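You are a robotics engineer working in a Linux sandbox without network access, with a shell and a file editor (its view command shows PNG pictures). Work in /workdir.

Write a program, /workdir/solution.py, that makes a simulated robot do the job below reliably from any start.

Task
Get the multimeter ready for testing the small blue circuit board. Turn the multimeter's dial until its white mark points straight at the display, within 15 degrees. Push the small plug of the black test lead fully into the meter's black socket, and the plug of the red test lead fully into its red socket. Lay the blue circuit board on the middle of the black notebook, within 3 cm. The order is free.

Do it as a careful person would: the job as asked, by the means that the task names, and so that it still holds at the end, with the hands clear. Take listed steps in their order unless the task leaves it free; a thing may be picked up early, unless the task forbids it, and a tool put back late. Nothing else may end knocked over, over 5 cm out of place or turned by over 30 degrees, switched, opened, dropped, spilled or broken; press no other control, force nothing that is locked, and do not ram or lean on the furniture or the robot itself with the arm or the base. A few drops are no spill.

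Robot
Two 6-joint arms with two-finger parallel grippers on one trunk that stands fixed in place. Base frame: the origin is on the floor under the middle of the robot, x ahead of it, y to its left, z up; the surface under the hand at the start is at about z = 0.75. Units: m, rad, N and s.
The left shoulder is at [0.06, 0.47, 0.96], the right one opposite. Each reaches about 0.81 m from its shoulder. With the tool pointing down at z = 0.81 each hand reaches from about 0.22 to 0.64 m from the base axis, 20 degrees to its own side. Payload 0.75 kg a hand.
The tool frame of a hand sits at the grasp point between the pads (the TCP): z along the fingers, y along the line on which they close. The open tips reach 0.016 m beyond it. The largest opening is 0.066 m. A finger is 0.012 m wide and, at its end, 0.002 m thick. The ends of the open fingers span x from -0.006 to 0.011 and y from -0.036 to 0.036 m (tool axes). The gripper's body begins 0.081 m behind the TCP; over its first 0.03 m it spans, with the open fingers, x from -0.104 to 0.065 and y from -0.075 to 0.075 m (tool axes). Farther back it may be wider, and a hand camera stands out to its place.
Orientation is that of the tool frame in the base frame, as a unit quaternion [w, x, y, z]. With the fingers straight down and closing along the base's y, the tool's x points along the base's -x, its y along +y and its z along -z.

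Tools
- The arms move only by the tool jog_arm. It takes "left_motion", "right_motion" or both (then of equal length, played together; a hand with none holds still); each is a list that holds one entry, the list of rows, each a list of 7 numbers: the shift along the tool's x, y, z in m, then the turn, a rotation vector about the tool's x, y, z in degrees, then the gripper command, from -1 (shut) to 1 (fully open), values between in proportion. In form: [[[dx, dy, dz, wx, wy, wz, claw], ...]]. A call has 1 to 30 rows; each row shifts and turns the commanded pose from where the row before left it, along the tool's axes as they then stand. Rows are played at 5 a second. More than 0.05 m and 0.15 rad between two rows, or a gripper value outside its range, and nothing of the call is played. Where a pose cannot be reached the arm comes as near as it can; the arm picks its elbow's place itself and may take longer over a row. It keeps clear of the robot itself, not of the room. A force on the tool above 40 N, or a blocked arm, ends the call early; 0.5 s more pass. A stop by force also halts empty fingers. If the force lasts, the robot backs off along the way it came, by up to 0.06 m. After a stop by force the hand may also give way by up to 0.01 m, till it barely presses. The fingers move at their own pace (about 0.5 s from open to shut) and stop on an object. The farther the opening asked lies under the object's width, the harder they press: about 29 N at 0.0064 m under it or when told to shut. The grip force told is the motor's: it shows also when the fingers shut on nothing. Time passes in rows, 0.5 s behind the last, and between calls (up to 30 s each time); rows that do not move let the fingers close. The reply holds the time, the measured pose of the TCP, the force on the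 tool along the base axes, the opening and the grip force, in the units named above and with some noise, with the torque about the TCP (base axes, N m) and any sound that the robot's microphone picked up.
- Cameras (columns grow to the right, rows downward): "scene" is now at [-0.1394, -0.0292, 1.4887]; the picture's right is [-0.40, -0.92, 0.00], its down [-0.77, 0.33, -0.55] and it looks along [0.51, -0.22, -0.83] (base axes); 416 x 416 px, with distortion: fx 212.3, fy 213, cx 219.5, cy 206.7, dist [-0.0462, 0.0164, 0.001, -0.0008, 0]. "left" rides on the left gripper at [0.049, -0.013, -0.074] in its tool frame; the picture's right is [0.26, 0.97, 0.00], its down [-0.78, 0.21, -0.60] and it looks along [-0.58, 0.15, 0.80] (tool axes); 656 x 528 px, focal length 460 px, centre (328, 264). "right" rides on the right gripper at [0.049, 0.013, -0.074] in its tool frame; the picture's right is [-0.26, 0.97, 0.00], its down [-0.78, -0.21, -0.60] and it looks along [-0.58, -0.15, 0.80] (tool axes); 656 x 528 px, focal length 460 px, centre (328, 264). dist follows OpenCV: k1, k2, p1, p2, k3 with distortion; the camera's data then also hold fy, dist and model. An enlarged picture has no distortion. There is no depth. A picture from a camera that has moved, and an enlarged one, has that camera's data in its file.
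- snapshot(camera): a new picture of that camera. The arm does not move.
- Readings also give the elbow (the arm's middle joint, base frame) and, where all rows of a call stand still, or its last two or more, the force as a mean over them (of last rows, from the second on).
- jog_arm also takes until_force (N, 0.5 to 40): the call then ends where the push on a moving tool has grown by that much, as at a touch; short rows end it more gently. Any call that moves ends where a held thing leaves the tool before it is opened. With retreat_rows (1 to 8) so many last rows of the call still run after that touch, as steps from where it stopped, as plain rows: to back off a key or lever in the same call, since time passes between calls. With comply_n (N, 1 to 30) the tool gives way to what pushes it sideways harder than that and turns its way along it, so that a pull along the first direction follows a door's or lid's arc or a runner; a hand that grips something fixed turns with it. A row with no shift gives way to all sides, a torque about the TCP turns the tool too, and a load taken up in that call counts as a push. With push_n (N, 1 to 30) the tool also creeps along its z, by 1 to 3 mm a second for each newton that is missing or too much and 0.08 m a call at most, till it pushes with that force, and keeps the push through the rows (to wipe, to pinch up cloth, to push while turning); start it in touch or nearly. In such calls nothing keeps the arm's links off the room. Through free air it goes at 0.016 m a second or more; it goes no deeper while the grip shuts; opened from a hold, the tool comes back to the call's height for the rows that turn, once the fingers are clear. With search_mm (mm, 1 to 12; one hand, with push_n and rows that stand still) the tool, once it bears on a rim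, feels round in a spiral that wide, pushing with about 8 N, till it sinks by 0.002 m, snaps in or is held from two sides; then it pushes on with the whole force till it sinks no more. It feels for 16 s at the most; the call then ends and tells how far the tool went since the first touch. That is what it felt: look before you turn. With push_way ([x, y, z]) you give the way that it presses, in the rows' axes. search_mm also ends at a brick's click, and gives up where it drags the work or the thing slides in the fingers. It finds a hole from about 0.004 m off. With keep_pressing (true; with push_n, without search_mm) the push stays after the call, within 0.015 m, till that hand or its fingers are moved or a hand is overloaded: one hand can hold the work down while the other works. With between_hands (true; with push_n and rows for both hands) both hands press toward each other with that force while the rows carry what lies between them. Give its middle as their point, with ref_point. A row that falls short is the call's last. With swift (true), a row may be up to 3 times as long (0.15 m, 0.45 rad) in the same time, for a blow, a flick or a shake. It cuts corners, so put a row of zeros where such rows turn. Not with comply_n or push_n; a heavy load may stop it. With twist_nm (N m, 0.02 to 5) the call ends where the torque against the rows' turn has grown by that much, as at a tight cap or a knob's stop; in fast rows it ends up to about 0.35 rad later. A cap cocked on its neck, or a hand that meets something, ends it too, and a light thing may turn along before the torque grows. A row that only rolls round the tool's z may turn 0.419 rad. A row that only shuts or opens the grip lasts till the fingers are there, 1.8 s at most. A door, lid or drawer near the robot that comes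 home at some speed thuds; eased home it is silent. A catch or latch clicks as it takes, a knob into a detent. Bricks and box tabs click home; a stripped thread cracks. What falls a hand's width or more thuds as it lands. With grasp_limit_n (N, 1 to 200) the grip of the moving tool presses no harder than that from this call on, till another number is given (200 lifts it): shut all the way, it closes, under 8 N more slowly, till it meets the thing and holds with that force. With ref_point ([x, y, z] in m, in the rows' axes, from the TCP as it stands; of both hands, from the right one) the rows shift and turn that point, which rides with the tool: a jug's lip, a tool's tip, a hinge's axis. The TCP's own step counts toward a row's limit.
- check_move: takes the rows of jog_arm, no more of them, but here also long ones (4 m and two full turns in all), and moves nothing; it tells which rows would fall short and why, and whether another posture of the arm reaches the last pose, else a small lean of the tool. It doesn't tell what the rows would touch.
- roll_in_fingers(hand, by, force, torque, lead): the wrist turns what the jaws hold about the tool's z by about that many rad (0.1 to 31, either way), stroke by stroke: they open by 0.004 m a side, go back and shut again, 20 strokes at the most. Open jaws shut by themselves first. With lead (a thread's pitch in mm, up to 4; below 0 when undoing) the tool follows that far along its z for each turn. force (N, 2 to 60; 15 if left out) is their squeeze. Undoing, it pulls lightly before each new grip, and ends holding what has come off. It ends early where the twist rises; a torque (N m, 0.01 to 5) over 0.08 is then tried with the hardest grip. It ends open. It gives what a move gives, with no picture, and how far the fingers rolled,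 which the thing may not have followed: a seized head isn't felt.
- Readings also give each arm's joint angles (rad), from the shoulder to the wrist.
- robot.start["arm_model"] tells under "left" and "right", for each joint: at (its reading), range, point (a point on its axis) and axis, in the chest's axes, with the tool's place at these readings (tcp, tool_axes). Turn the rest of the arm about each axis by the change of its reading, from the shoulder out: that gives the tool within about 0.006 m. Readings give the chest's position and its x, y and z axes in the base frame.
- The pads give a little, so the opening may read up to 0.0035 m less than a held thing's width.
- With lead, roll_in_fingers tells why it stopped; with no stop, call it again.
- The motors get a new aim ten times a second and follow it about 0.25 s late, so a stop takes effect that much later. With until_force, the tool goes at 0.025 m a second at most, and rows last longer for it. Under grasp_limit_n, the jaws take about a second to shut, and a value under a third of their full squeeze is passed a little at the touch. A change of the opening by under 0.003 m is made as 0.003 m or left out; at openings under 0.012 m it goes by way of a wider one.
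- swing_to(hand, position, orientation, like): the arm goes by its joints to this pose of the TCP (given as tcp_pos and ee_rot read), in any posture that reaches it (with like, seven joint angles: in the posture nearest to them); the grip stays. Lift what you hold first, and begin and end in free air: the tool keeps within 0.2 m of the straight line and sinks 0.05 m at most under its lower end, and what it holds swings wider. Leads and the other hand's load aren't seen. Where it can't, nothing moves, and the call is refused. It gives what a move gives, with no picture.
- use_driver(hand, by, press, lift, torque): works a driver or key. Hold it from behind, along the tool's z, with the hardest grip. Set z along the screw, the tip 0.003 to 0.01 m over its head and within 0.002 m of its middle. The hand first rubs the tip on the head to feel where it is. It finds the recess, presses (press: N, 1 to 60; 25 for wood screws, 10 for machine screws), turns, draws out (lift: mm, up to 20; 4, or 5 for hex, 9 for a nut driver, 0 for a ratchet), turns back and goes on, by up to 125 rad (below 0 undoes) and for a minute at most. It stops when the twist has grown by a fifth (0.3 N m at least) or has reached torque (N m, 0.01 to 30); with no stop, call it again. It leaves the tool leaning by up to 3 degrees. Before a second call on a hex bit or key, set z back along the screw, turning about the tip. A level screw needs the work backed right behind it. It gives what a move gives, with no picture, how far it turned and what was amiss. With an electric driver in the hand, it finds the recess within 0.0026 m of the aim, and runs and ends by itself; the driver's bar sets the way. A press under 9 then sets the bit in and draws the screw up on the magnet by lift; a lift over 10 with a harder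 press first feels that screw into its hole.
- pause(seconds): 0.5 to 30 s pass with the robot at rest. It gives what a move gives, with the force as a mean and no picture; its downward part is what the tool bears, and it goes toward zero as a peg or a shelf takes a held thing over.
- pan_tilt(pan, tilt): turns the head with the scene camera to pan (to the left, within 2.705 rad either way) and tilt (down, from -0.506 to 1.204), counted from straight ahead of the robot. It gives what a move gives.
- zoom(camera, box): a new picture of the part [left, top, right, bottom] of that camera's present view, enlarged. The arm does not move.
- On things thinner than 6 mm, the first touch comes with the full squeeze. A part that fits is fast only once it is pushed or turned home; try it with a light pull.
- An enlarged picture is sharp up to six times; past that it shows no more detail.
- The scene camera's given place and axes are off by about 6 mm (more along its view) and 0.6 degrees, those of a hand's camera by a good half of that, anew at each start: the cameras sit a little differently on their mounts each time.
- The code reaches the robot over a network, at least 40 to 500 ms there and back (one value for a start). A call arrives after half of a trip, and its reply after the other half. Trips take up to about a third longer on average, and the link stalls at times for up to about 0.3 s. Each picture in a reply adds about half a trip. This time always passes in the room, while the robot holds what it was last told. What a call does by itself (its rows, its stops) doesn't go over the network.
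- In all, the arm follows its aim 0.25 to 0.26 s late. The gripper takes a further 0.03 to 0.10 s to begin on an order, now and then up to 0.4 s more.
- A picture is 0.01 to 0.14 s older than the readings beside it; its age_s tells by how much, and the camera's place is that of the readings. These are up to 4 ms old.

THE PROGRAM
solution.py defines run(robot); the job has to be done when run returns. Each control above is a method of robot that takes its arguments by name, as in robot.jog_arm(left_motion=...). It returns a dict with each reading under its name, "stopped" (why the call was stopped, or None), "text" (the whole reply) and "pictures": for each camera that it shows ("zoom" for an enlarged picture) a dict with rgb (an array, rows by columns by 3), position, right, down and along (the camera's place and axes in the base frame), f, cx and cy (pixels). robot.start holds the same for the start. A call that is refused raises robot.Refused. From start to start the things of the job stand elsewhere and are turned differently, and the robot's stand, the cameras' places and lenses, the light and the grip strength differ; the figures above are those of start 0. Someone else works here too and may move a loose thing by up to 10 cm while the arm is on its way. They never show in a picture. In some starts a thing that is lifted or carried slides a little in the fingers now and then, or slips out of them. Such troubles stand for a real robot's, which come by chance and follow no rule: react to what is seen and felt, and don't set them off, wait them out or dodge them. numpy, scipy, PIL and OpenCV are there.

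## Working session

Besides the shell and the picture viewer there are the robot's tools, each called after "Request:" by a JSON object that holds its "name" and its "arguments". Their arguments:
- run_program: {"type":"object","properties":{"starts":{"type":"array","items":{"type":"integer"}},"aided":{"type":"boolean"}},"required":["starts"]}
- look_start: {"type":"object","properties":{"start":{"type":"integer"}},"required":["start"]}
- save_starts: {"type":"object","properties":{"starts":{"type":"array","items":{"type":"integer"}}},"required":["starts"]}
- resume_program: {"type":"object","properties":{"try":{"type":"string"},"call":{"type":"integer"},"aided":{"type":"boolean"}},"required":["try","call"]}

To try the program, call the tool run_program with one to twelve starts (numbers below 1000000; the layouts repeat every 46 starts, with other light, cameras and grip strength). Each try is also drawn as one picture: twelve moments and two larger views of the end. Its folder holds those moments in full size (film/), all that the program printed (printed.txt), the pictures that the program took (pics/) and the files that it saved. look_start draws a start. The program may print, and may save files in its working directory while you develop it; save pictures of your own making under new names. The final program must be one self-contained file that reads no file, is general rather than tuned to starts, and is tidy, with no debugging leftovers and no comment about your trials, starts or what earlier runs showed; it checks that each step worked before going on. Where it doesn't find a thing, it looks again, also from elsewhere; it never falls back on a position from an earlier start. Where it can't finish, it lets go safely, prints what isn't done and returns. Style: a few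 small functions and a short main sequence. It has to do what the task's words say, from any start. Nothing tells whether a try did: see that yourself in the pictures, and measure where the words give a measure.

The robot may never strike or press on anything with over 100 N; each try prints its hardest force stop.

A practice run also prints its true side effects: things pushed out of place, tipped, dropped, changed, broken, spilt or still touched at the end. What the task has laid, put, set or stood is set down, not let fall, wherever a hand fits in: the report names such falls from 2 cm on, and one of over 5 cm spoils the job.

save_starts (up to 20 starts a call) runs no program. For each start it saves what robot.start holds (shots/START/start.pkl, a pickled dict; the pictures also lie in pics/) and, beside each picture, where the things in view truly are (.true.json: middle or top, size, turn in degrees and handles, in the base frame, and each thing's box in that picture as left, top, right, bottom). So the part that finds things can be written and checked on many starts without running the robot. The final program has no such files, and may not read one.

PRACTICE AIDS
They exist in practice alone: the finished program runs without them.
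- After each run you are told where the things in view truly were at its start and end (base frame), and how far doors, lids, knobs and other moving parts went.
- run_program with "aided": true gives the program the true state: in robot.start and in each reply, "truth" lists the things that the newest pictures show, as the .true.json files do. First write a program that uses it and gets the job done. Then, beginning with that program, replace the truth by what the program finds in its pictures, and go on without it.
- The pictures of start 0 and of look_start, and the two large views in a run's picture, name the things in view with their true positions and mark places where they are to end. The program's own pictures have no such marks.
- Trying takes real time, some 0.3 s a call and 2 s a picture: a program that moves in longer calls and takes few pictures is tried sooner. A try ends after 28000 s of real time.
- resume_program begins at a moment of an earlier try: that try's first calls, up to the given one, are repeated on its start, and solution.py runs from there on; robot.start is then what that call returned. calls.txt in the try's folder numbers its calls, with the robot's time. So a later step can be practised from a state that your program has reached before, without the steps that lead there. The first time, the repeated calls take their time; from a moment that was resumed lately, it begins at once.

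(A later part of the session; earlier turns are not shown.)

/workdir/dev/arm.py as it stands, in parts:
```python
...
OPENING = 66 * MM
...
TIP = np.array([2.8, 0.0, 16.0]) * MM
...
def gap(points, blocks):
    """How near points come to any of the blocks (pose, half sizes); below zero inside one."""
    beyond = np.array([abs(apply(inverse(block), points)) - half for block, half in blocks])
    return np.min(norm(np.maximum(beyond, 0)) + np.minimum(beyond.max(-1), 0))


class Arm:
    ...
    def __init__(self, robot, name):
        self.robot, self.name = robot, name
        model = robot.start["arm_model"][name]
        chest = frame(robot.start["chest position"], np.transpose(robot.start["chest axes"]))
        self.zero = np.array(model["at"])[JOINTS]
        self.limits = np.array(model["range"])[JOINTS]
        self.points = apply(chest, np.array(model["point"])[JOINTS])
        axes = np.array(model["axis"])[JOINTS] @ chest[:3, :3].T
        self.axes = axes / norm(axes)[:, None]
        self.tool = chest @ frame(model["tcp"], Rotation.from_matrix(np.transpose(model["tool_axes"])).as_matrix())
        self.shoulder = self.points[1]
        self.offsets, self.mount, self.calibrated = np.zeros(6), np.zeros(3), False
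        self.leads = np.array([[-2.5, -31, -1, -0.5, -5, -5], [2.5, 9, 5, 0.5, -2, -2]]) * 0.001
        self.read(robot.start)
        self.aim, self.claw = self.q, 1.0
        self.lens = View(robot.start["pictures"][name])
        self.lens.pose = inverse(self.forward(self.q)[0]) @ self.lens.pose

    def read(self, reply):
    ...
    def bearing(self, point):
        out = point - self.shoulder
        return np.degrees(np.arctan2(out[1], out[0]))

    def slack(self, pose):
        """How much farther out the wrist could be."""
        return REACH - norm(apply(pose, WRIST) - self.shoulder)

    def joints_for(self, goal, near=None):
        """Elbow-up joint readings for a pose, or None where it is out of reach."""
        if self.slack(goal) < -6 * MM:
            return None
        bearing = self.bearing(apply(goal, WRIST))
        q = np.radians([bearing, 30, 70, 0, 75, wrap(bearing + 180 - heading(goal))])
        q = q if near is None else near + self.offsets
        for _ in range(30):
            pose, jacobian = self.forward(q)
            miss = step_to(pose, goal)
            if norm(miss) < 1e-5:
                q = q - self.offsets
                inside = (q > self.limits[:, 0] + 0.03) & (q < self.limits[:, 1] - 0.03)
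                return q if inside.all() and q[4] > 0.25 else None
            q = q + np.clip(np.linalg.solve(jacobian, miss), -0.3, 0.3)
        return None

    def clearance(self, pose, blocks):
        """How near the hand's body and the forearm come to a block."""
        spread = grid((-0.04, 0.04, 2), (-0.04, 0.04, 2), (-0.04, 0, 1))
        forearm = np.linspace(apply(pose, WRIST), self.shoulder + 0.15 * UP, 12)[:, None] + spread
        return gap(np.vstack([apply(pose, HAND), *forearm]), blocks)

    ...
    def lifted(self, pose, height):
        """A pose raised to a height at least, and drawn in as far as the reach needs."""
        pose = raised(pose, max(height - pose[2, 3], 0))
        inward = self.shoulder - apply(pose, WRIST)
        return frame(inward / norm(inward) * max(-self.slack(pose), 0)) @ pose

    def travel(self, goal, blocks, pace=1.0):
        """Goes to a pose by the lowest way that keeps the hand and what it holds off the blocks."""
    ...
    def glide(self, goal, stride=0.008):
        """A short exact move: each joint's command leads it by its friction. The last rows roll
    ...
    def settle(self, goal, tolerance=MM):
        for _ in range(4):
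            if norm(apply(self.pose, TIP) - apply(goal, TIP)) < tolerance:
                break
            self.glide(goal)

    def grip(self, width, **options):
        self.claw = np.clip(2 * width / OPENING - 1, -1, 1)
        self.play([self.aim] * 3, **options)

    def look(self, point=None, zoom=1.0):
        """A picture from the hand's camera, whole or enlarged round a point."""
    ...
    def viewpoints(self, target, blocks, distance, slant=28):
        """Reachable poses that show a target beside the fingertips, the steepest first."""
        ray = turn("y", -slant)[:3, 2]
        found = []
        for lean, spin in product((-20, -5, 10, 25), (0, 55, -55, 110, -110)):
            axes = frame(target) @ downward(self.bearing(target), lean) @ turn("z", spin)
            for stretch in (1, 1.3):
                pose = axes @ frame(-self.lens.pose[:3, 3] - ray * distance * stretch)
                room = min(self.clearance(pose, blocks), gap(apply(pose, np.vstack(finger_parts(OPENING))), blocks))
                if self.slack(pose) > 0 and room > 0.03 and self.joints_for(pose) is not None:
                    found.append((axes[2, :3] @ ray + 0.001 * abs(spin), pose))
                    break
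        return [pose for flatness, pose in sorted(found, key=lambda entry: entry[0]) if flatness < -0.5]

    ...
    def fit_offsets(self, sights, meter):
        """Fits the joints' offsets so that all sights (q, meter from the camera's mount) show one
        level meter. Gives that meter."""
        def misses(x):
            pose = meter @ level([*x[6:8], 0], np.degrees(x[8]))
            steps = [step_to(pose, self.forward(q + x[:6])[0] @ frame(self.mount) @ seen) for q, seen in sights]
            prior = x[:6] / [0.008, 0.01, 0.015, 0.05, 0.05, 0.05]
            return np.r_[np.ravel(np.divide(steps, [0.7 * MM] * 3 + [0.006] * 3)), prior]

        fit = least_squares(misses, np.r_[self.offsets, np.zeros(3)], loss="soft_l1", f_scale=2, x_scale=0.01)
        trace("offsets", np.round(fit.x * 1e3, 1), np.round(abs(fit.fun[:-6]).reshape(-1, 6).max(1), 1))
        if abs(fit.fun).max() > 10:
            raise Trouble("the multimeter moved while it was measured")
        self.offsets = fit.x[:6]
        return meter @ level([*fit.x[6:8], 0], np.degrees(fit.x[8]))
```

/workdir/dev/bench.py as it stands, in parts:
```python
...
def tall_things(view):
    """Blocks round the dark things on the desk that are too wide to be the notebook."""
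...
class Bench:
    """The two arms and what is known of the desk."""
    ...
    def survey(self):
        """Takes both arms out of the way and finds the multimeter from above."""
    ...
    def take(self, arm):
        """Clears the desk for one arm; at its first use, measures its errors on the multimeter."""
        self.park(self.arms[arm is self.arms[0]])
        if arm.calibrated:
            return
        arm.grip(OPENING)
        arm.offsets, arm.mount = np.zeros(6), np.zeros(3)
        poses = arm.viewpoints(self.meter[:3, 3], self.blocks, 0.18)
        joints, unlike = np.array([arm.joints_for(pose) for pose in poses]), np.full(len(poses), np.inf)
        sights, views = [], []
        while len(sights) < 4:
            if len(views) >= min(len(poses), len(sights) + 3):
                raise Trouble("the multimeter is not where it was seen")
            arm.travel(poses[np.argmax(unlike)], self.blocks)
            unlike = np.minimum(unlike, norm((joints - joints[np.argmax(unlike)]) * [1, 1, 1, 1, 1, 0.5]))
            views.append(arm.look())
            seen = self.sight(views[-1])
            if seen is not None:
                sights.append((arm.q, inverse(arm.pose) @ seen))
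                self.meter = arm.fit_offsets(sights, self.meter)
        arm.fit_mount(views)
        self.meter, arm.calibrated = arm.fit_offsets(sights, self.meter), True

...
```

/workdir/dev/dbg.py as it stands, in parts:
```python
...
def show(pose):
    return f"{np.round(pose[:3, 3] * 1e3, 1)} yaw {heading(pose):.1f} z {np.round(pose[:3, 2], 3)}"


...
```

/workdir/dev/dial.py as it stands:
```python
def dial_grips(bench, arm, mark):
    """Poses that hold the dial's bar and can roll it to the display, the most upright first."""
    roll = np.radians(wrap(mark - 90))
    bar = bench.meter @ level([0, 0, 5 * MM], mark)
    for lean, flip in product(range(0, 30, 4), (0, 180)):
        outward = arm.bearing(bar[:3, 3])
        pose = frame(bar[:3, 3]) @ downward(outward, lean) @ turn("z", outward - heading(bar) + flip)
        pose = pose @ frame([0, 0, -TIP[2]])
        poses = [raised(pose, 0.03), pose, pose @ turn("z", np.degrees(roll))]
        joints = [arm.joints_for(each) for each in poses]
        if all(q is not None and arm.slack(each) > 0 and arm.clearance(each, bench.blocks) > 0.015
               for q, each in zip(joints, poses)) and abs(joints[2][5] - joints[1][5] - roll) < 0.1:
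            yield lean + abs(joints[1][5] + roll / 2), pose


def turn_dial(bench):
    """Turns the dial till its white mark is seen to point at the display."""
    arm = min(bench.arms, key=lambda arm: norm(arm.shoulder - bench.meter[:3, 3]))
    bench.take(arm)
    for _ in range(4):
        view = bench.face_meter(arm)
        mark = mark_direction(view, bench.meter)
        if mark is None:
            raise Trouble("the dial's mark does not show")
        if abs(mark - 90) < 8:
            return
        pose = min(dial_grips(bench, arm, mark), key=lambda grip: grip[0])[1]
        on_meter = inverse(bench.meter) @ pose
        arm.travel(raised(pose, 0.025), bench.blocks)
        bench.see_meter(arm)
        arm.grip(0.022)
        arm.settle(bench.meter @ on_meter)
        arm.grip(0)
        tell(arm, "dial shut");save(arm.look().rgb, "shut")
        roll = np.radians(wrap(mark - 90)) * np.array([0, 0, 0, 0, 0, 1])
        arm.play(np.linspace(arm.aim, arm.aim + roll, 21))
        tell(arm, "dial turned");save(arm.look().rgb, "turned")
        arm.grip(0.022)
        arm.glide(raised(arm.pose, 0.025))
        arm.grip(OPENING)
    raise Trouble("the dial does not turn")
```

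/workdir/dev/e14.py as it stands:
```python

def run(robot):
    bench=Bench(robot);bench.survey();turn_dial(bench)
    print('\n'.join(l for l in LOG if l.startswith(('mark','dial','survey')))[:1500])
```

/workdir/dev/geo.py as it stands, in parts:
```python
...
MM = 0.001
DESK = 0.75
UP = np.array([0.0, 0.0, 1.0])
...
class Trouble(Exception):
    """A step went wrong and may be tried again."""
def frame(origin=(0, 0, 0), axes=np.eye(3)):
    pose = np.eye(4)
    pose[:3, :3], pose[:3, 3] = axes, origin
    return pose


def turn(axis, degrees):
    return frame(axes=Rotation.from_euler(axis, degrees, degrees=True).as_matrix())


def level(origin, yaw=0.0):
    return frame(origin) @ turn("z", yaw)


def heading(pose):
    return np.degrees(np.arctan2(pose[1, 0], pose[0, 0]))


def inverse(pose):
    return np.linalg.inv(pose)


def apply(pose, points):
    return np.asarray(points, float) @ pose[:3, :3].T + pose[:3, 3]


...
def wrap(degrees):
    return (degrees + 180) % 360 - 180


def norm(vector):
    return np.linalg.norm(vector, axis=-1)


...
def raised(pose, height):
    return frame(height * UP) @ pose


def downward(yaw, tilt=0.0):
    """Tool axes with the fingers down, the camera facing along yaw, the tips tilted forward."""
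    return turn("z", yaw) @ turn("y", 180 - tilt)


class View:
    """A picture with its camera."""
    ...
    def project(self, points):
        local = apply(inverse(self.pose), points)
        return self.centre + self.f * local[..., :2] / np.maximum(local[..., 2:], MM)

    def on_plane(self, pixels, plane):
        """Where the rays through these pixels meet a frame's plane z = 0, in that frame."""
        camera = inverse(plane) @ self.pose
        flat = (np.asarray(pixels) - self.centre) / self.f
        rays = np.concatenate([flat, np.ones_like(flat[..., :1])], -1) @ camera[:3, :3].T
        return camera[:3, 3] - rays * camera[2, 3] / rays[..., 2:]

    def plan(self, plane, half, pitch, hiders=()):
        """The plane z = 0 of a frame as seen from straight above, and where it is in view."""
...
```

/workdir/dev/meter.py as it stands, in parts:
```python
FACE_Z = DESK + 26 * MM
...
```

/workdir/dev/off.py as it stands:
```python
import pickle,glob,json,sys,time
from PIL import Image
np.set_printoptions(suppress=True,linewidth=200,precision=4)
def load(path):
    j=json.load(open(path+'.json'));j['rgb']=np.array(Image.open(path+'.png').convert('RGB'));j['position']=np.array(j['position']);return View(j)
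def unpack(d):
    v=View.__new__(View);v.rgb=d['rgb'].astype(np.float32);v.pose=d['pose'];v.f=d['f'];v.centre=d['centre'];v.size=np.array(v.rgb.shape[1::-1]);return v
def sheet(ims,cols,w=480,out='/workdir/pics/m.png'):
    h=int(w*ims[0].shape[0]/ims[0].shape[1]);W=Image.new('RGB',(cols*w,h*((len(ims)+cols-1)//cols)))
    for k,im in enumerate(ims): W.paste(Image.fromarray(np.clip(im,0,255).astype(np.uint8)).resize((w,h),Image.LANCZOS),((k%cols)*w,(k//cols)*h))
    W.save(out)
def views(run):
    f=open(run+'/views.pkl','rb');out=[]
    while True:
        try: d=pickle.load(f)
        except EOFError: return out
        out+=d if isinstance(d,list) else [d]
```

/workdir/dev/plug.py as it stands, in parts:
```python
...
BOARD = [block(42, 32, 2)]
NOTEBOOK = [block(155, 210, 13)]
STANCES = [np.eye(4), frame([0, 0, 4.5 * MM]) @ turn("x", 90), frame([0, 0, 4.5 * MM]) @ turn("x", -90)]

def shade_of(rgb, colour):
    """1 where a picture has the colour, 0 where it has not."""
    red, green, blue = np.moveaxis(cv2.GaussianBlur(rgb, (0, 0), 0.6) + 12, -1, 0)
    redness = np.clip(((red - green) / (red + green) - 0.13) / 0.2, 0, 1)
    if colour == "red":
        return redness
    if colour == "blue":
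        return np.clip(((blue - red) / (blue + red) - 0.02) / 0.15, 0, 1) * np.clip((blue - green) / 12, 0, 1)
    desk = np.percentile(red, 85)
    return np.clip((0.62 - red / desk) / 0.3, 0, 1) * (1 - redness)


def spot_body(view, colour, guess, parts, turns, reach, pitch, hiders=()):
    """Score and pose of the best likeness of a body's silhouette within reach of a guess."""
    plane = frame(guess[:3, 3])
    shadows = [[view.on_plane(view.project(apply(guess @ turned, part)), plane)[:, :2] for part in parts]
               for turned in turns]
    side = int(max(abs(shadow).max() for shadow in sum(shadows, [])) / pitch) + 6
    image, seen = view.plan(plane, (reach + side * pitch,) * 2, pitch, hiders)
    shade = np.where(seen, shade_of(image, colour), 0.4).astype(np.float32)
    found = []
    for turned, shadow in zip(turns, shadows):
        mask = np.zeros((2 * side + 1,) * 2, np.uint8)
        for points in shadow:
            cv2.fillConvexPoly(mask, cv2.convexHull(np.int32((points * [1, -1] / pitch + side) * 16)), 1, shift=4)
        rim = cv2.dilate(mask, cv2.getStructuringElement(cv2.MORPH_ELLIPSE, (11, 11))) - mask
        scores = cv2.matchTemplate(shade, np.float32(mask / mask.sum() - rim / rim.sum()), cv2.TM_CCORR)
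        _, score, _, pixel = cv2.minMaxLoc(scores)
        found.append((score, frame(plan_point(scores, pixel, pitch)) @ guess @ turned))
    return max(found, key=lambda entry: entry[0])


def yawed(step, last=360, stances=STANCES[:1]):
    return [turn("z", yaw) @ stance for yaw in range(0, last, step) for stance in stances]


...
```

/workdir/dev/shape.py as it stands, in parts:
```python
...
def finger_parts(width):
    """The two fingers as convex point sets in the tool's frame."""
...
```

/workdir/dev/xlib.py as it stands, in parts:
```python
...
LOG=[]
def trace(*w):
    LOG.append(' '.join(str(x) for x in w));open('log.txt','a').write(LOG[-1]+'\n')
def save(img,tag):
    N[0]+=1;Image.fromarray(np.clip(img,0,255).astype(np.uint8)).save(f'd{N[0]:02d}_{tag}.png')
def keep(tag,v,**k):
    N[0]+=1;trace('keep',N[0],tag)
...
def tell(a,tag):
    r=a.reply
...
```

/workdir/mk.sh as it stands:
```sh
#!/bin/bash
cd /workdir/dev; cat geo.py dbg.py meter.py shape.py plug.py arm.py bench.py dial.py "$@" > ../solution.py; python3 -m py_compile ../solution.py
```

Request:
{"name": "run_program", "arguments": {"starts": [1,12], "aided": true}}

```text
start 1: the program crashed; ended at 44 s after 18 calls; force stops 0; side effects: none; picture: runs/021_start1/film.png
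truly, at the start (base frame, m): range dial middle [0.417, 0.065, 0.78], turned to 45.0 degrees (shut 0.0, open 270.0); multimeter middle [0.417, 0.069, 0.763], turned 4.0 degrees; test lead plug middle [0.38, -0.029, 0.757], turned -94.0 degrees; salvaged circuit board middle [0.42, -0.127, 0.754], turned -109.0 degrees; notebook middle [0.583, -0.048, 0.756], turned -89.0 degrees; test probe middle [0.341, -0.21, 0.756], turned -90.0 degrees; spare circuit board middle [0.42, -0.19, 0.754], turned -90.0 degrees; test lead middle [0.35, 0.198, 0.752]; test probe middle [0.403, 0.24, 0.755], turned -89.0 degrees; ruler middle [0.476, -0.31, 0.751], turned -90.0 degrees; glass fuse middle [0.542, -0.253, 0.757], turned -98.0 degrees; small battery middle [0.529, 0.188, 0.759], turned -78.0 degrees; case screw middle [0.552, 0.107, 0.756], turned 50.0 degrees; small battery middle [0.511, 0.246, 0.759], turned -87.0 degrees; case screw middle [0.566, 0.097, 0.756], turned -50.0 degrees; steel parts dish middle [0.35, -0.43, 0.771], turned -90.0 degrees
truly, at the end (base frame, m): range dial middle [0.417, 0.065, 0.78], turned to 45.0 degrees (shut 0.0, open 270.0); test lead plug middle [0.3, 0.027, 0.757], turned 80.0 degrees; multimeter middle [0.417, 0.069, 0.763], turned 4.0 degrees; test lead plug middle [0.38, -0.029, 0.757], turned -94.0 degrees; salvaged circuit board middle [0.42, -0.127, 0.754], turned -109.0 degrees; notebook middle [0.583, -0.048, 0.756], turned -89.0 degrees; test lead middle [0.35, 0.198, 0.752]; case screw middle [0.552, 0.107, 0.756], turned 50.0 degrees; small battery middle [0.529, 0.188, 0.759], turned -78.0 degrees; test probe middle [0.403, 0.24, 0.755], turned -89.0 degrees; screw tray middle [0.575, 0.1, 0.756], turned -94.0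 degrees; small battery middle [0.511, 0.246, 0.759], turned -87.0 degrees; small battery middle [0.574, 0.189, 0.759], turned -98.0 degrees; battery tray middle [0.56, 0.22, 0.758], turned -88.0 degrees; small battery middle [0.545, 0.245, 0.759], turned -91.0 degrees; small battery middle [0.579, 0.245, 0.759], turned -95.0 degrees
truly, parts that move: range dial turns from 0 (shut) to 270 (open) degrees: 45 at the start, 45 to 45 on the way, 45 at the end
Traceback (most recent call last):
  File "solution.py", line 855, in run
    bench=Bench(robot);bench.survey();turn_dial(bench)
                                      ~~~~~~~~~^^^^^^^
  File "solution.py", line 810, in turn_dial
    pose = min(dial_grips(bench, arm, mark), key=lambda grip: grip[0])[1]
           ~~~^^^^^^^^^^^^^^^^^^^^^^^^^^^^^^^^^^^^^^^^^^^^^^^^^^^^^^^^
ValueError: min() iterable argument is empty

start 12: the program crashed; ended at 38 s after 18 calls; force stops 0; side effects: none; picture: runs/021_start12/film.png
truly, at the start (base frame, m): range dial middle [0.442, -0.011, 0.78], turned to 45.0 degrees (shut 0.0, open 270.0); test lead plug middle [0.391, -0.122, 0.757], turned 53.0 degrees; multimeter middle [0.442, -0.007, 0.763], turned -1.0 degrees; test lead plug middle [0.297, 0.095, 0.757], turned 104.0 degrees; salvaged circuit board middle [0.435, -0.119, 0.754], turned 0.0 degrees; notebook middle [0.64, -0.118, 0.756], turned 94.0 degrees; test probe middle [0.342, -0.26, 0.755], turned -90.0 degrees; spare circuit board middle [0.42, -0.24, 0.754], turned -90.0 degrees; test lead middle [0.323, -0.005, 0.753]; test lead middle [0.351, 0.17, 0.752]; ruler middle [0.476, -0.36, 0.751], turned -90.0 degrees; glass fuse middle [0.542, -0.303, 0.757], turned -98.0 degrees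; test probe middle [0.402, 0.19, 0.755], turned -90.0 degrees; blown fuse middle [0.582, -0.304, 0.757], turned -88.0 degrees; steel parts dish middle [0.35, -0.48, 0.771], turned -90.0 degrees; power resistor middle [0.536, -0.408, 0.758], turned -84.0 degrees
truly, at the end (base frame, m): range dial middle [0.442, -0.011, 0.78], turned to 45.0 degrees (shut 0.0, open 270.0); test lead plug middle [0.391, -0.122, 0.757], turned 53.0 degrees; multimeter middle [0.442, -0.007, 0.763], turned -1.0 degrees; salvaged circuit board middle [0.435, -0.119, 0.754], turned 0.0 degrees; notebook middle [0.64, -0.118, 0.756], turned 94.0 degrees; test lead middle [0.323, -0.005, 0.753]; case screw middle [0.552, 0.057, 0.756], turned 50.0 degrees; case screw middle [0.566, 0.047, 0.756], turned -50.0 degrees; small battery middle [0.529, 0.138, 0.759], turned -78.0 degrees; screw tray middle [0.575, 0.05, 0.756], turned -94.0 degrees; case screw middle [0.579, 0.056, 0.756], turned 5.0 degrees; case screw middle [0.593, 0.044, 0.756], turned -10.0 degrees; test lead middle [0.351, 0.17, 0.752]; test probe middle [0.402, 0.19, 0.755], turned -90.0 degrees; small battery middle [0.574, 0.139, 0.759], turned -98.0 degrees; battery tray middle [0.56, 0.17, 0.758], turned -88.0 degrees
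truly, parts that move: range dial turns from 0 (shut) to 270 (open) degrees: 45 at the start, 45 to 45 on the way, 45 at the end
Traceback (most recent call last):
  File "solution.py", line 855, in run
    bench=Bench(robot);bench.survey();turn_dial(bench)
                                      ~~~~~~~~~^^^^^^^
  File "solution.py", line 810, in turn_dial
    pose = min(dial_grips(bench, arm, mark), key=lambda grip: grip[0])[1]
           ~~~^^^^^^^^^^^^^^^^^^^^^^^^^^^^^^^^^^^^^^^^^^^^^^^^^^^^^^^^
ValueError: min() iterable argument is empty
```

```bash
cd /workdir && cat runs/021_start12/log.txt | cut -c1-200; cat >> dev/off.py <<'EOF'
class Fake:
    def __init__(s,n=1): s.start=pickle.load(open(f'/workdir/shots/{n}/start.pkl','rb'))
EOF
cat > a24.py <<'EOF'
exec(''.join(open(f'dev/{n}.py').read() for n in ('geo','dbg','meter','shape','plug','arm','bench','dial','off')))
b=Bench(Fake());b.meter=level([0.417,0.065,FACE_Z],4);a=b.arms[0]
print([(round(c,2),show(p)) for c,p in dial_grips(b,a,180)][:3])
pose=frame([0.417,0.065,0.797])@downward(0)
print(a.joints_for(pose),a.slack(pose),[a.clearance(pose,[k]) for k in b.blocks])
EOF
python3 a24.py
```

```text
  travel left 0.81 [ 250.  320. 1000.] yaw 135.0 z [ 0. -0. -1.]
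  travel right 0.81 [ 250. -320. 1000.] yaw -135.0 z [ 0.  0. -1.]
survey 0.7 [449.   0. 776.] yaw 0.0 z [0. 0. 1.] [(array([0.41, 0.3 ]), array([0.9 , 0.58]))]
keep 1 survey
  travel left 0.81 [425.7  46.5 853. ] yaw 129.6 z [ 0.111 -0.134 -0.985]
sight 31 [436.1 -11.8 781.6] yaw 0.4 z [0.035 0.044 0.998]
keep 2 sight
offsets [ -0.    3.8   4.6 -55.8   1.1  -9.4  -5.6  -0.8 -18.9] [0.1]
  travel left 0.81 [397.5   2.  853.3] yaw -122.1 z [ 0.269 -0.326 -0.906]
sight 46 [447.3  -6.3 779.2] yaw -1.0 z [-0.009  0.006  1.   ]
keep 3 sight
offsets [  0.   -0.1  14.6 -64.3   1.9  47.8   2.2   1.8  51.5] [3. 3.]
  travel left 0.81 [411.  -14.3 859.6] yaw -120.7 z [ 0.111 -0.134 -0.985]
sight 50 [447.4  -1.4 776. ] yaw 2.2 z [-0.002  0.003  1.   ]
keep 4 sight
offsets [ -0.    6.4   1.4 -65.3  11.2  56.8   1.5  -1.9  10.6] [4.8 1.7 0.8]
  travel left 0.81 [414.1  60.6 837.2] yaw 129.6 z [ 0.269 -0.326 -0.906]
sight 38 [445.2   2.7 774.5] yaw 2.1 z [0.018 0.004 1.   ]
keep 5 sight
offsets [ -0.   18.  -20.8 -65.2  19.6  49.3   1.9  -1.8  -8.6] [3.1 4.4 1.8 2.5]
mount left [-3.3  0.6  2.5] [0.85 0.83 0.84 0.85 0.82]
offsets [ -0.    4.1  -2.  -59.1  13.1  25.4  -0.7   0.9 -20.6] [0.9 1.4 1.2 1.6]
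  travel left 0.81 [433.   35.2 837.2] yaw 129.4 z [ 0.11  -0.134 -0.985]
sight 36 [447.1  -1.3 775.9] yaw 0.9 z [ 0.007 -0.001  1.   ]
keep 6 sight
mark 180 0.89
[]
[0.848  0.8454 1.1284 0.0007 1.1683 0.847 ] 0.048848473918810864 [np.float64(0.09499999999999997), np.float64(0.16886088949191289), np.float64(0.079), np.float64(0.06843214992007973)]
```

```bash
cd /workdir && python3 - <<'EOF'
s=open('dev/arm.py').read()
s=s.replace('''        q = np.radians([bearing, 30, 70, 0, 75, wrap(bearing + 180 - heading(goal))])
''','''        q = np.radians([bearing * self.sense, 30, 70, 0, 75, wrap(bearing + 180 - heading(goal)) * self.sense])
''')
s=s.replace("        self.shoulder = self.points[1]\n","        self.shoulder, self.sense = self.points[1], np.sign(self.axes[0, 2])\n")
open('dev/arm.py','w').write(s)
s=open('dev/dial.py').read()
s=s.replace("    roll = np.radians(wrap(mark - 90))\n","    roll = np.radians(wrap(mark - 90)) * arm.sense\n").replace('pose @ turn("z", np.degrees(roll))','pose @ turn("z", mark - 90)')
s=s.replace("np.array([0, 0, 0, 0, 0, 1])","np.array([0, 0, 0, 0, 0, arm.sense])")
open('dev/dial.py','w').write(s)
EOF
cat >> a24.py <<'EOF'
a=b.arms[1];print([(round(c,2),show(p)) for c,p in dial_grips(b,a,180)][:3])
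EOF
python3 a24.py; ./mk.sh xlib.py e14.py
```

```text
[(np.float64(0.13), '[417.  65. 797.] yaw -176.0 z [ 0. -0. -1.]'), (np.float64(4.13), '[416.3  65.8 797. ] yaw -175.9 z [ 0.046 -0.052 -0.998]'), (np.float64(8.13), '[415.5  66.7 796.8] yaw -175.7 z [ 0.092 -0.104 -0.99 ]')]
[0.848  0.8454 1.1284 0.0007 1.1683 0.847 ] 0.048848473918810864 [np.float64(0.09499999999999997), np.float64(0.16886088949191289), np.float64(0.079), np.float64(0.06843214992007973)]
[(np.float64(17.44), '[414.6  61.3 796.4] yaw 2.9 z [ 0.153  0.229 -0.961]'), (np.float64(17.7), '[414.6  61.3 796.4] yaw -177.1 z [ 0.153  0.229 -0.961]'), (np.float64(21.44), '[414.   60.4 796. ] yaw 2.3 z [ 0.19   0.284 -0.94 ]')]
```

Request:
{"name": "run_program", "arguments": {"starts": [1,12], "aided": true}}

```text
start 1: the program ran to its end; ended at 75 s after 36 calls; force stops 0; side effects: none; picture: runs/022_start1/film.png
truly, at the start (base frame, m): range dial middle [0.417, 0.065, 0.78], turned to 45.0 degrees (shut 0.0, open 270.0); multimeter middle [0.417, 0.069, 0.763], turned 4.0 degrees; test lead plug middle [0.38, -0.029, 0.757], turned -94.0 degrees; salvaged circuit board middle [0.42, -0.127, 0.754], turned -109.0 degrees; notebook middle [0.583, -0.048, 0.756], turned -89.0 degrees; test probe middle [0.341, -0.21, 0.756], turned -90.0 degrees; spare circuit board middle [0.42, -0.19, 0.754], turned -90.0 degrees; test lead middle [0.35, 0.198, 0.752]; test probe middle [0.403, 0.24, 0.755], turned -89.0 degrees; ruler middle [0.476, -0.31, 0.751], turned -90.0 degrees; glass fuse middle [0.542, -0.253, 0.757], turned -98.0 degrees; small battery middle [0.529, 0.188, 0.759], turned -78.0 degrees; case screw middle [0.552, 0.107, 0.756], turned 50.0 degrees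; small battery middle [0.511, 0.246, 0.759], turned -87.0 degrees; case screw middle [0.566, 0.097, 0.756], turned -50.0 degrees; steel parts dish middle [0.35, -0.43, 0.771], turned -90.0 degrees
truly, at the end (base frame, m): range dial middle [0.417, 0.064, 0.78], turned to 135.7 degrees (shut 0.0, open 270.0); test lead plug middle [0.3, 0.027, 0.757], turned 80.0 degrees; multimeter middle [0.417, 0.068, 0.763], turned 1.0 degrees; test lead plug middle [0.38, -0.029, 0.757], turned -94.0 degrees; salvaged circuit board middle [0.42, -0.127, 0.754], turned -109.0 degrees; notebook middle [0.583, -0.048, 0.756], turned -89.0 degrees; test lead middle [0.35, 0.198, 0.752]; case screw middle [0.552, 0.107, 0.756], turned 50.0 degrees; small battery middle [0.529, 0.188, 0.759], turned -78.0 degrees; test probe middle [0.403, 0.24, 0.755], turned -89.0 degrees; screw tray middle [0.575, 0.1, 0.756], turned -94.0 degrees; case screw middle [0.594, 0.094, 0.756], turned -10.0 degrees; small battery middle [0.511, 0.246, 0.759], turned -87.0 degrees; small battery middle [0.574, 0.189, 0.759], turned -98.0 degrees; battery tray middle [0.56, 0.22, 0.758], turned -88.0 degrees; small battery middle [0.545, 0.245, 0.759], turned -91.0 degrees
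truly, parts that move: range dial turns from 0 (shut) to 270 (open) degrees: 45 at the start, 45 to 135.7 on the way, 135.7 at the end
survey 0.69 [424.1  57.3 776. ] yaw 5.0 z [0. 0. 1.] [(array([0.45, 0.32]), array([0.89, 0.58]))]
mark 180 0.85
dial shut None [406.9  49.8 796.2] yaw -179.0 z [-0.001  0.006 -1.   ] [ 3.3 -2.7  6.7] [0.23, 0.42, 0.12] 0.0058 27.6 []
dial turned None [407.9  49.4 796.2] yaw 91.3 z [-0.003  0.007 -1.   ] [ 5.  -6.   6.3] [0.07, 0.26, 0.07] 0.0058 28.2 ['heard: click']
mark 90 0.72

start 12: the program ran to its end; ended at 70 s after 33 calls; force stops 0; side effects: none; picture: runs/022_start12/film.png
truly, at the start (base frame, m): range dial middle [0.442, -0.011, 0.78], turned to 45.0 degrees (shut 0.0, open 270.0); test lead plug middle [0.391, -0.122, 0.757], turned 53.0 degrees; multimeter middle [0.442, -0.007, 0.763], turned -1.0 degrees; test lead plug middle [0.297, 0.095, 0.757], turned 104.0 degrees; salvaged circuit board middle [0.435, -0.119, 0.754], turned 0.0 degrees; notebook middle [0.64, -0.118, 0.756], turned 94.0 degrees; test probe middle [0.342, -0.26, 0.755], turned -90.0 degrees; spare circuit board middle [0.42, -0.24, 0.754], turned -90.0 degrees; test lead middle [0.323, -0.005, 0.753]; test lead middle [0.351, 0.17, 0.752]; ruler middle [0.476, -0.36, 0.751], turned -90.0 degrees; glass fuse middle [0.542, -0.303, 0.757], turned -98.0 degrees; test probe middle [0.402, 0.19, 0.755], turned -90.0 degrees; blown fuse middle [0.582, -0.304, 0.757], turned -88.0 degrees; steel parts dish middle [0.35, -0.48, 0.771], turned -90.0 degrees; power resistor middle [0.536, -0.408, 0.758], turned -84.0 degrees
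truly, at the end (base frame, m): range dial middle [0.443, -0.011, 0.78], turned to 134.6 degrees (shut 0.0, open 270.0); test lead plug middle [0.391, -0.122, 0.757], turned 53.0 degrees; multimeter middle [0.443, -0.007, 0.763], turned -2.0 degrees; salvaged circuit board middle [0.435, -0.119, 0.754], turned 0.0 degrees; notebook middle [0.64, -0.118, 0.756], turned 94.0 degrees; test lead middle [0.323, -0.005, 0.753]; case screw middle [0.552, 0.057, 0.756], turned 50.0 degrees; case screw middle [0.566, 0.047, 0.756], turned -50.0 degrees; small battery middle [0.529, 0.138, 0.759], turned -78.0 degrees; screw tray middle [0.575, 0.05, 0.756], turned -94.0 degrees; case screw middle [0.579, 0.056, 0.756], turned 5.0 degrees; test lead middle [0.351, 0.17, 0.752]; case screw middle [0.593, 0.044, 0.756], turned -10.0 degrees; test probe middle [0.402, 0.19, 0.755], turned -90.0 degrees; small battery middle [0.574, 0.139, 0.759], turned -98.0 degrees; battery tray middle [0.56, 0.17, 0.758], turned -88.0 degrees
truly, parts that move: range dial turns from 0 (shut) to 270 (open) degrees: 45 at the start, 45 to 134.6 on the way, 134.6 at the end
survey 0.7 [449.   0. 776.] yaw 0.0 z [0. 0. 1.] [(array([0.41, 0.3 ]), array([0.9 , 0.58]))]
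mark 180 0.86
dial shut None [445.6   1.7 796.8] yaw -178.1 z [ 0.086 -0.109 -0.99 ] [-12.9  17.6   5.7] [-0.11, -0.11, 0.04] 0.0059 33.7 []
dial turned None [447.    1.2 797.4] yaw 91.4 z [ 0.086 -0.113 -0.99 ] [ 4.5 -2.5  7. ] [0.27, 0.45, 0.01] 0.0059 33.2 ['heard: click, click']
mark 91 0.71
```

```bash
cd /workdir && python3 - <<'EOF'
s=open('dev/arm.py').read()
s=s.replace('''            prior = x[:6] / [0.008, 0.01, 0.015, 0.05, 0.05, 0.05]
''','''            prior = x / [0.03, 0.01, 0.015, 0.05, 0.05, 0.05, 0.008, 0.008, 1]
''').replace("abs(fit.fun[:-6])","abs(fit.fun[:-9])")
s=s.replace('''        level meter. Gives that meter."""''','''        level meter near the given one. Gives that meter."""''')
s=s.replace('''    def clearance(self, pose, blocks):''','''    def reaches(self, pose, blocks, room=0.012):
        return self.slack(pose) > 0 and self.clearance(pose, blocks) > room and self.joints_for(pose) is not None

    def clearance(self, pose, blocks):''')
s=s.replace('''                room = min(self.clearance(pose, blocks), gap(apply(pose, np.vstack(finger_parts(OPENING))), blocks))
                if self.slack(pose) > 0 and room > 0.03 and self.joints_for(pose) is not None:
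''','''                if gap(apply(pose, np.vstack(finger_parts(OPENING))), blocks) > 0.03 and self.reaches(pose, blocks, 0.03):
''')
open('dev/arm.py','w').write(s)
s=open('dev/bench.py').read()
s=s.replace("        sights, views = [], []\n","        anchor, sights, views = level([*self.meter[:2, 3], FACE_Z], heading(self.meter)), [], []\n").replace("arm.fit_offsets(sights, self.meter)","arm.fit_offsets(sights, anchor)")
open('dev/bench.py','w').write(s)
s=open('dev/plug.py').read()
s=s.replace('''    return np.clip((0.62 - red / desk) / 0.3, 0, 1) * (1 - redness)
''','''    return np.clip(({"black": 0.62, "dark": 0.85}[colour] - red / desk) / 0.3, 0, 1) * (1 - redness)
''')
open('dev/plug.py','w').write(s)
EOF
cat > a25.py <<'EOF'
exec(''.join(open(f'dev/{n}.py').read() for n in ('geo','dbg','meter','shape','plug','arm','bench','dial','off')))
def mosaic(V):
    plane, half = frame([0.5, 0, DESK]), (0.4, 0.6);whole=unpack(V[0]);m=whole.plan(plane,half,MM)[0]
    for d in [d for d in V if d['tag']=='zoom'][::-1]:
        im,seen=unpack(d).plan(plane,half,MM);m[seen]=im[seen]
    x,y,z=apply(inverse(plane),whole.pose[:3,3])/MM
    return View(dict(rgb=m,position=whole.pose[:3,3],right=[1,0,0],down=[0,-1,0],along=[0,0,-1],f=z,cx=half[0]/MM+x,cy=half[1]/MM-y))
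def things(V):
    T={}
    for d in V[::-1]:
        for t in d.get('truth',[]): T.setdefault(t['name'],{})[tuple(np.round(t.get('centre',[0,0,0]),2))]=t
    return {k:list(v.values()) for k,v in T.items()}
if __name__=='__main__':
  ims=[]
  for run in sorted(glob.glob('runs/016_*')+glob.glob('runs/019_*')):
    V=views(run);v=mosaic(V);T=things(V);t=time.time()
    s,N=spot_body(v,'dark',frame([0.55,0,DESK]),NOTEBOOK,yawed(4,180),0.28,3*MM)
    s2,B=spot_body(v,'blue',frame([0.45,0,DESK]),BOARD,yawed(10,180),0.35,1.5*MM)
    n=T['notebook'][0];b=T['salvaged circuit board'][0]
    print(run,round(s,2),np.round((N[:2,3]-n['centre'][:2])*1e3),round(wrap(2*(heading(N)-n['yaw']))/2),'|',round(s2,2),np.round((B[:2,3]-b['centre'][:2])*1e3),round(wrap(2*(heading(B)-b['yaw']))/2),round(time.time()-t,1),[np.round(k[:2,3]-h[:2],2) for k,h in tall_things(v)],T.get('computer tower',[{}])[0].get('centre'),T.get('computer tower',[{}])[0].get('size'))
    ims.append(np.dstack([shade_of(v.rgb,c)*255 for c in ('red','dark','blue')])[200:1000])
  sheet(ims,5,380)
EOF
python3 a25.py
```

```text
runs/016_start1 0.87 [ 9. -9.] 1 | 0.8 [ 12. -11.] -1 0.2 [array([0.45, 0.32])] None None
runs/016_start6 0.93 [-9.  7.] 0 | 0.65 [-1.  6.] -2 0.3 [array([0.39, 0.38])] None None
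runs/019_start0 0.83 [ 17. -12.] -2 | 0.81 [ 14. -10.] -1 0.2 [array([0.43, 0.28])] [0.601, 0.417, 0.935] [0.27, 0.352, 0.37]
runs/019_start10 0.86 [-7. 17.] -1 | 0.69 [-2. 12.] 7 0.2 [array([0.43, 0.3 ])] [0.651, 0.417, 0.935] [0.27, 0.352, 0.37]
runs/019_start11 0.92 [-1. -1.] -1 | 0.81 [ 4. -4.] 6 0.2 [array([0.4 , 0.32])] None None
runs/019_start12 0.81 [12. 13.] 2 | 0.64 [11.  8.] 10 0.2 [array([0.43, 0.29])] None None
runs/019_start13 0.91 [-1. 13.] 2 | 0.71 [3. 7.] -6 0.2 [array([0.44, 0.34])] None None
runs/019_start2 0.92 [-5.  5.] 0 | 0.62 [4. 4.] 2 0.3 [array([0.42, 0.23])] [0.601, 0.367, 0.935] [0.27, 0.352, 0.37]
runs/019_start3 0.92 [-4. -8.] 2 | 0.75 [-2. -6.] 6 0.2 [array([0.38, 0.27])] [0.601, 0.417, 0.935] [0.27, 0.352, 0.37]
runs/019_start4 0.87 [  7. -10.] 2 | 0.78 [  7. -11.] -3 0.3 [array([0.41, 0.26])] None None
runs/019_start5 0.9 [-11.  -7.] 0 | 0.7 [-1. -6.] -1 0.2 [array([0.45, 0.26])] None None
runs/019_start7 0.93 [7. 7.] 0 | 0.71 [14.  4.] 3 0.2 [array([0.41, 0.33])] None None
runs/019_start8 0.91 [ -6. -17.] 0 | 0.75 [ -3. -15.] -1 0.2 [array([0.44, 0.36])] None None
runs/019_start9 0.84 [14. -8.] -2 | 0.73 [13. -6.] -1 0.2 [array([0.42, 0.32])] None None
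```

View /workdir/pics/m.png

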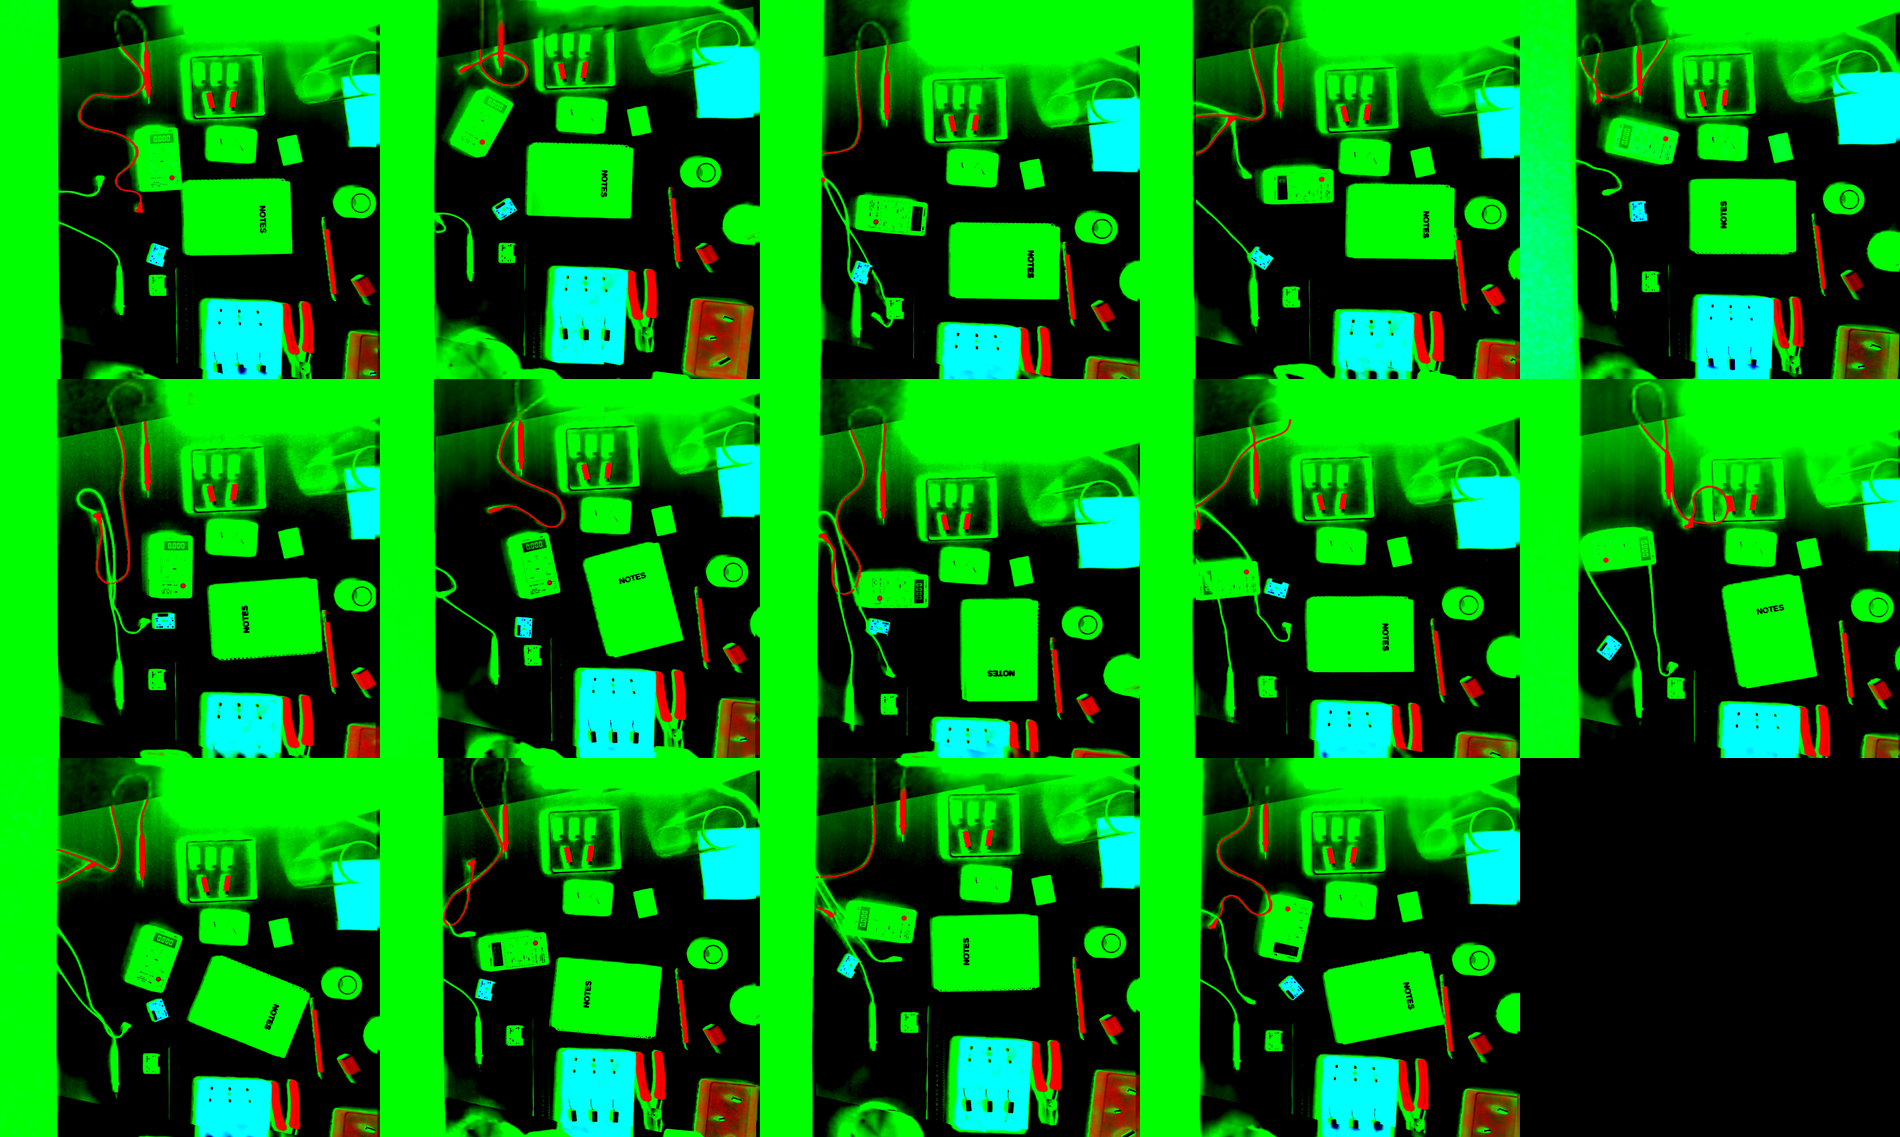

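```bash
cd /workdir && python3 - <<'EOF'
s=open('dev/plug.py').read()
a=s.index('def shade_of');b=s.index('def spot_body')
s=s[:a]+'''def shade_of(rgb, colour):
    """1 where a picture has the colour, 0 where it has not."""
    red, green, blue = np.moveaxis(cv2.GaussianBlur(rgb, (0, 0), 0.6) + 12, -1, 0)
    redness = np.clip(((red - green) / (red + green) - 0.13) / 0.2, 0, 1)
    blueness = np.clip(((blue - red) / (blue + red) - 0.05) / 0.15, 0, 1) * np.clip((blue - green) / 15, 0, 1)
    brightness = red / np.percentile(red, 85)
    return {"red": redness, "blue": blueness,
            "black": np.clip((0.62 - brightness) / 0.3, 0, 1) * (1 - redness),
            "dark": np.clip((0.85 - brightness) / 0.3, 0, 1) * (1 - redness) * (1 - blueness)}[colour]


'''+s[b:]
open('dev/plug.py','w').write(s)
EOF
python3 a25.py | cut -c1-70
cat > dev/board.py <<'EOF'


def board_and_notebook(bench):
    view = bench.survey()
    likeness, notebook = spot_body(view, "dark", frame([0.55, 0, DESK]), NOTEBOOK, yawed(4, 180), 0.28, 3 * MM)
    if likeness < 0.6:
        raise Trouble("the notebook was not found")
    likeness, board = spot_body(view, "blue", frame([0.45, 0, DESK]), BOARD, yawed(10, 180), 0.35, 1.5 * MM)
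    trace("board", round(likeness, 2), show(board), "notebook", show(notebook))
    if likeness < 0.4:
        raise Trouble("the blue board was not found")
    if gap(board[:3, 3], [(notebook, np.array([0.0775, 0.105, 0.01]))]) < 0:
        board = frame(view.on_plane(view.project(board[:3, 3]), raised(np.eye(4), COVER)) + COVER * UP, board[:3, :3])
    return board, raised(notebook, COVER - DESK)


def see_board(arm, guess, reach):
    view = arm.look()
    score, board = spot_body(view, "blue", guess, BOARD, yawed(4, 180), reach, 0.7 * MM, arm.fingers)
    trace("see board", round(score, 2), show(board))
    keep("board", view, P=board, parts="BOARD")
    if score < 0.45:
        raise Trouble("the blue board is not where it was seen")
    return board, view


def pinch(place, yaw, tilt):
    """The tool's pose with the lowest corner of the fingertips at the height of a place."""
    return frame(place + 5 * MM * np.sin(np.radians(abs(tilt))) * UP) @ downward(yaw, tilt) @ frame(-TIP)


def board_grips(bench, arm, board, view):
    """Costs, poses and widths for taking the board by two edges that nothing lies against."""
    for quarter, tilt, along in product(range(4), (15, 0, 28), (0, -8 * MM, 8 * MM)):
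        side, width = board @ turn("z", 90 * quarter) @ frame([along, 0, 0]), (32 * MM, 42 * MM)[quarter % 2]
        pose = pinch(side[:3, 3], heading(side), tilt)
        if arm.reaches(pose, bench.blocks) and arm.reaches(raised(pose, 0.03), bench.blocks):
            clutter = 0
            for sign in (1, -1):
                image, seen = view.plan(side @ frame([0, sign * (width / 2 + 7 * MM), 0]), (7 * MM, 5 * MM), MM)
                clutter += np.mean(np.where(seen, image[..., 1] < 0.55 * np.percentile(view.rgb[..., 1], 70), 0.2))
            outward = abs(wrap(heading(side) - arm.bearing(side[:3, 3])))
            yield 4 * clutter + abs(tilt - 15) / 50 + outward / 400 + 15 * abs(along), pose, width


def lay_board(bench):
    """Lays the blue board on the notebook, till it is seen to lie in the middle."""
    for _ in range(4):
        board, notebook = board_and_notebook(bench)
        way = notebook[:3, 3] - board[:3, 3]
        if norm(way[:2]) < 0.02:
            return
        arm = min(bench.arms, key=lambda arm: norm(arm.shoulder - notebook[:3, 3]) + norm(arm.shoulder - board[:3, 3]))
        bench.take(arm)
        arm.travel(arm.viewpoints(board[:3, 3], bench.blocks, 0.17)[0], bench.blocks)
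        board, view = see_board(arm, board, 0.025)
        cost, pose, width = min(board_grips(bench, arm, board, view), key=lambda grip: grip[0])
        held, target = inverse(pose) @ board, board[:3, 3] + way
        trace("grip", cost, show(pose), width)
        arm.travel(raised(pose, 0.03), bench.blocks)
        again = see_board(arm, board, 0.008)[0]
        pose = frame(again[:3, 3] - board[:3, 3]) @ pose
        arm.grip(width + 0.012)
        arm.settle(raised(pose, 0.01), 1.5 * MM)
        arm.glide(raised(pose, -2 * MM))
        tell(arm, "board down");save(arm.look().rgb, "down")
        arm.grip(0)
        tell(arm, "board shut");save(arm.look().rgb, "shut")
        arm.glide(raised(arm.pose, 0.03))
        tell(arm, "board lifted");save(arm.look().rgb, "lifted")
        for tilt in range(15, 40, 4):
            pose = pinch(target, arm.bearing(target), tilt)
            pose = frame((target - apply(pose @ held, [0, 0, 0])) * [1, 1, 0]) @ pose
            if arm.slack(pose) > 0:
                break
        pose = raised(arm.lifted(pose, 0), 0)
        trace("place", tilt, show(pose), arm.slack(pose))
        arm.travel(arm.lifted(raised(pose, 0.025), 0), bench.blocks, 0.6)
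        tell(arm, "board over");save(arm.look().rgb, "over")
        arm.glide(pose)
        tell(arm, "board laid");save(arm.look().rgb, "laid")
        arm.grip(width + 0.012)
        arm.glide(arm.lifted(raised(arm.pose, 0.03), 0))
        arm.grip(OPENING)
    raise Trouble("the board does not stay in the notebook's middle")
EOF
sed -i 's/^NOTEBOOK = \[block(155, 210, 13)\]/NOTEBOOK = [block(155, 210, 13)]\nCOVER = DESK + 13 * MM/' dev/plug.py
sed -i 's/dial.py "/dial.py board.py "/' mk.sh
cat > dev/e14.py <<'EOF'

def run(robot):
    bench=Bench(robot)
    try: lay_board(bench)
    except Trouble as t: print('TROUBLE',t)
    print('\n'.join(l for l in LOG if l.startswith(('board','see','grip','place')))[:2500])
EOF
./mk.sh xlib.py e14.py
```

```text
runs/016_start1 0.87 [ 9. -9.] 1 | 0.77 [ 12. -11.] -1 0.3 [array([0.4
runs/016_start6 0.93 [-9.  7.] 0 | 0.56 [-2.  6.] -2 0.4 [array([0.39,
runs/019_start0 0.83 [ 17. -12.] -2 | 0.78 [ 14. -10.] -1 0.4 [array([
runs/019_start10 0.86 [-7. 17.] -1 | 0.62 [-2. 12.] 7 0.4 [array([0.43
runs/019_start11 0.92 [-1. -1.] -1 | 0.79 [ 4. -4.] 6 0.3 [array([0.4 
runs/019_start12 0.81 [12. 13.] 2 | 0.55 [11.  8.] 10 0.2 [array([0.43
runs/019_start13 0.91 [-1. 13.] 2 | 0.66 [3. 7.] -6 0.3 [array([0.44, 
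runs/019_start2 0.92 [-5.  5.] 0 | 0.51 [4. 4.] 2 0.3 [array([0.42, 0.
runs/019_start3 0.92 [-4. -8.] 2 | 0.71 [-2. -6.] 6 0.4 [array([0.38, 
runs/019_start4 0.87 [  7. -10.] 2 | 0.76 [  7. -11.] -3 0.4 [array([0
runs/019_start5 0.9 [-11.  -7.] 0 | 0.65 [-1. -6.] -1 0.2 [array([0.45
runs/019_start7 0.93 [7. 7.] 0 | 0.67 [14.  4.] 3 0.2 [array([0.41, 0.
runs/019_start8 0.91 [ -6. -17.] 0 | 0.71 [ -5. -13.] -1 0.2 [array([0
runs/019_start9 0.84 [14. -8.] -2 | 0.69 [15. -4.] 9 0.2 [array([0.42,
```

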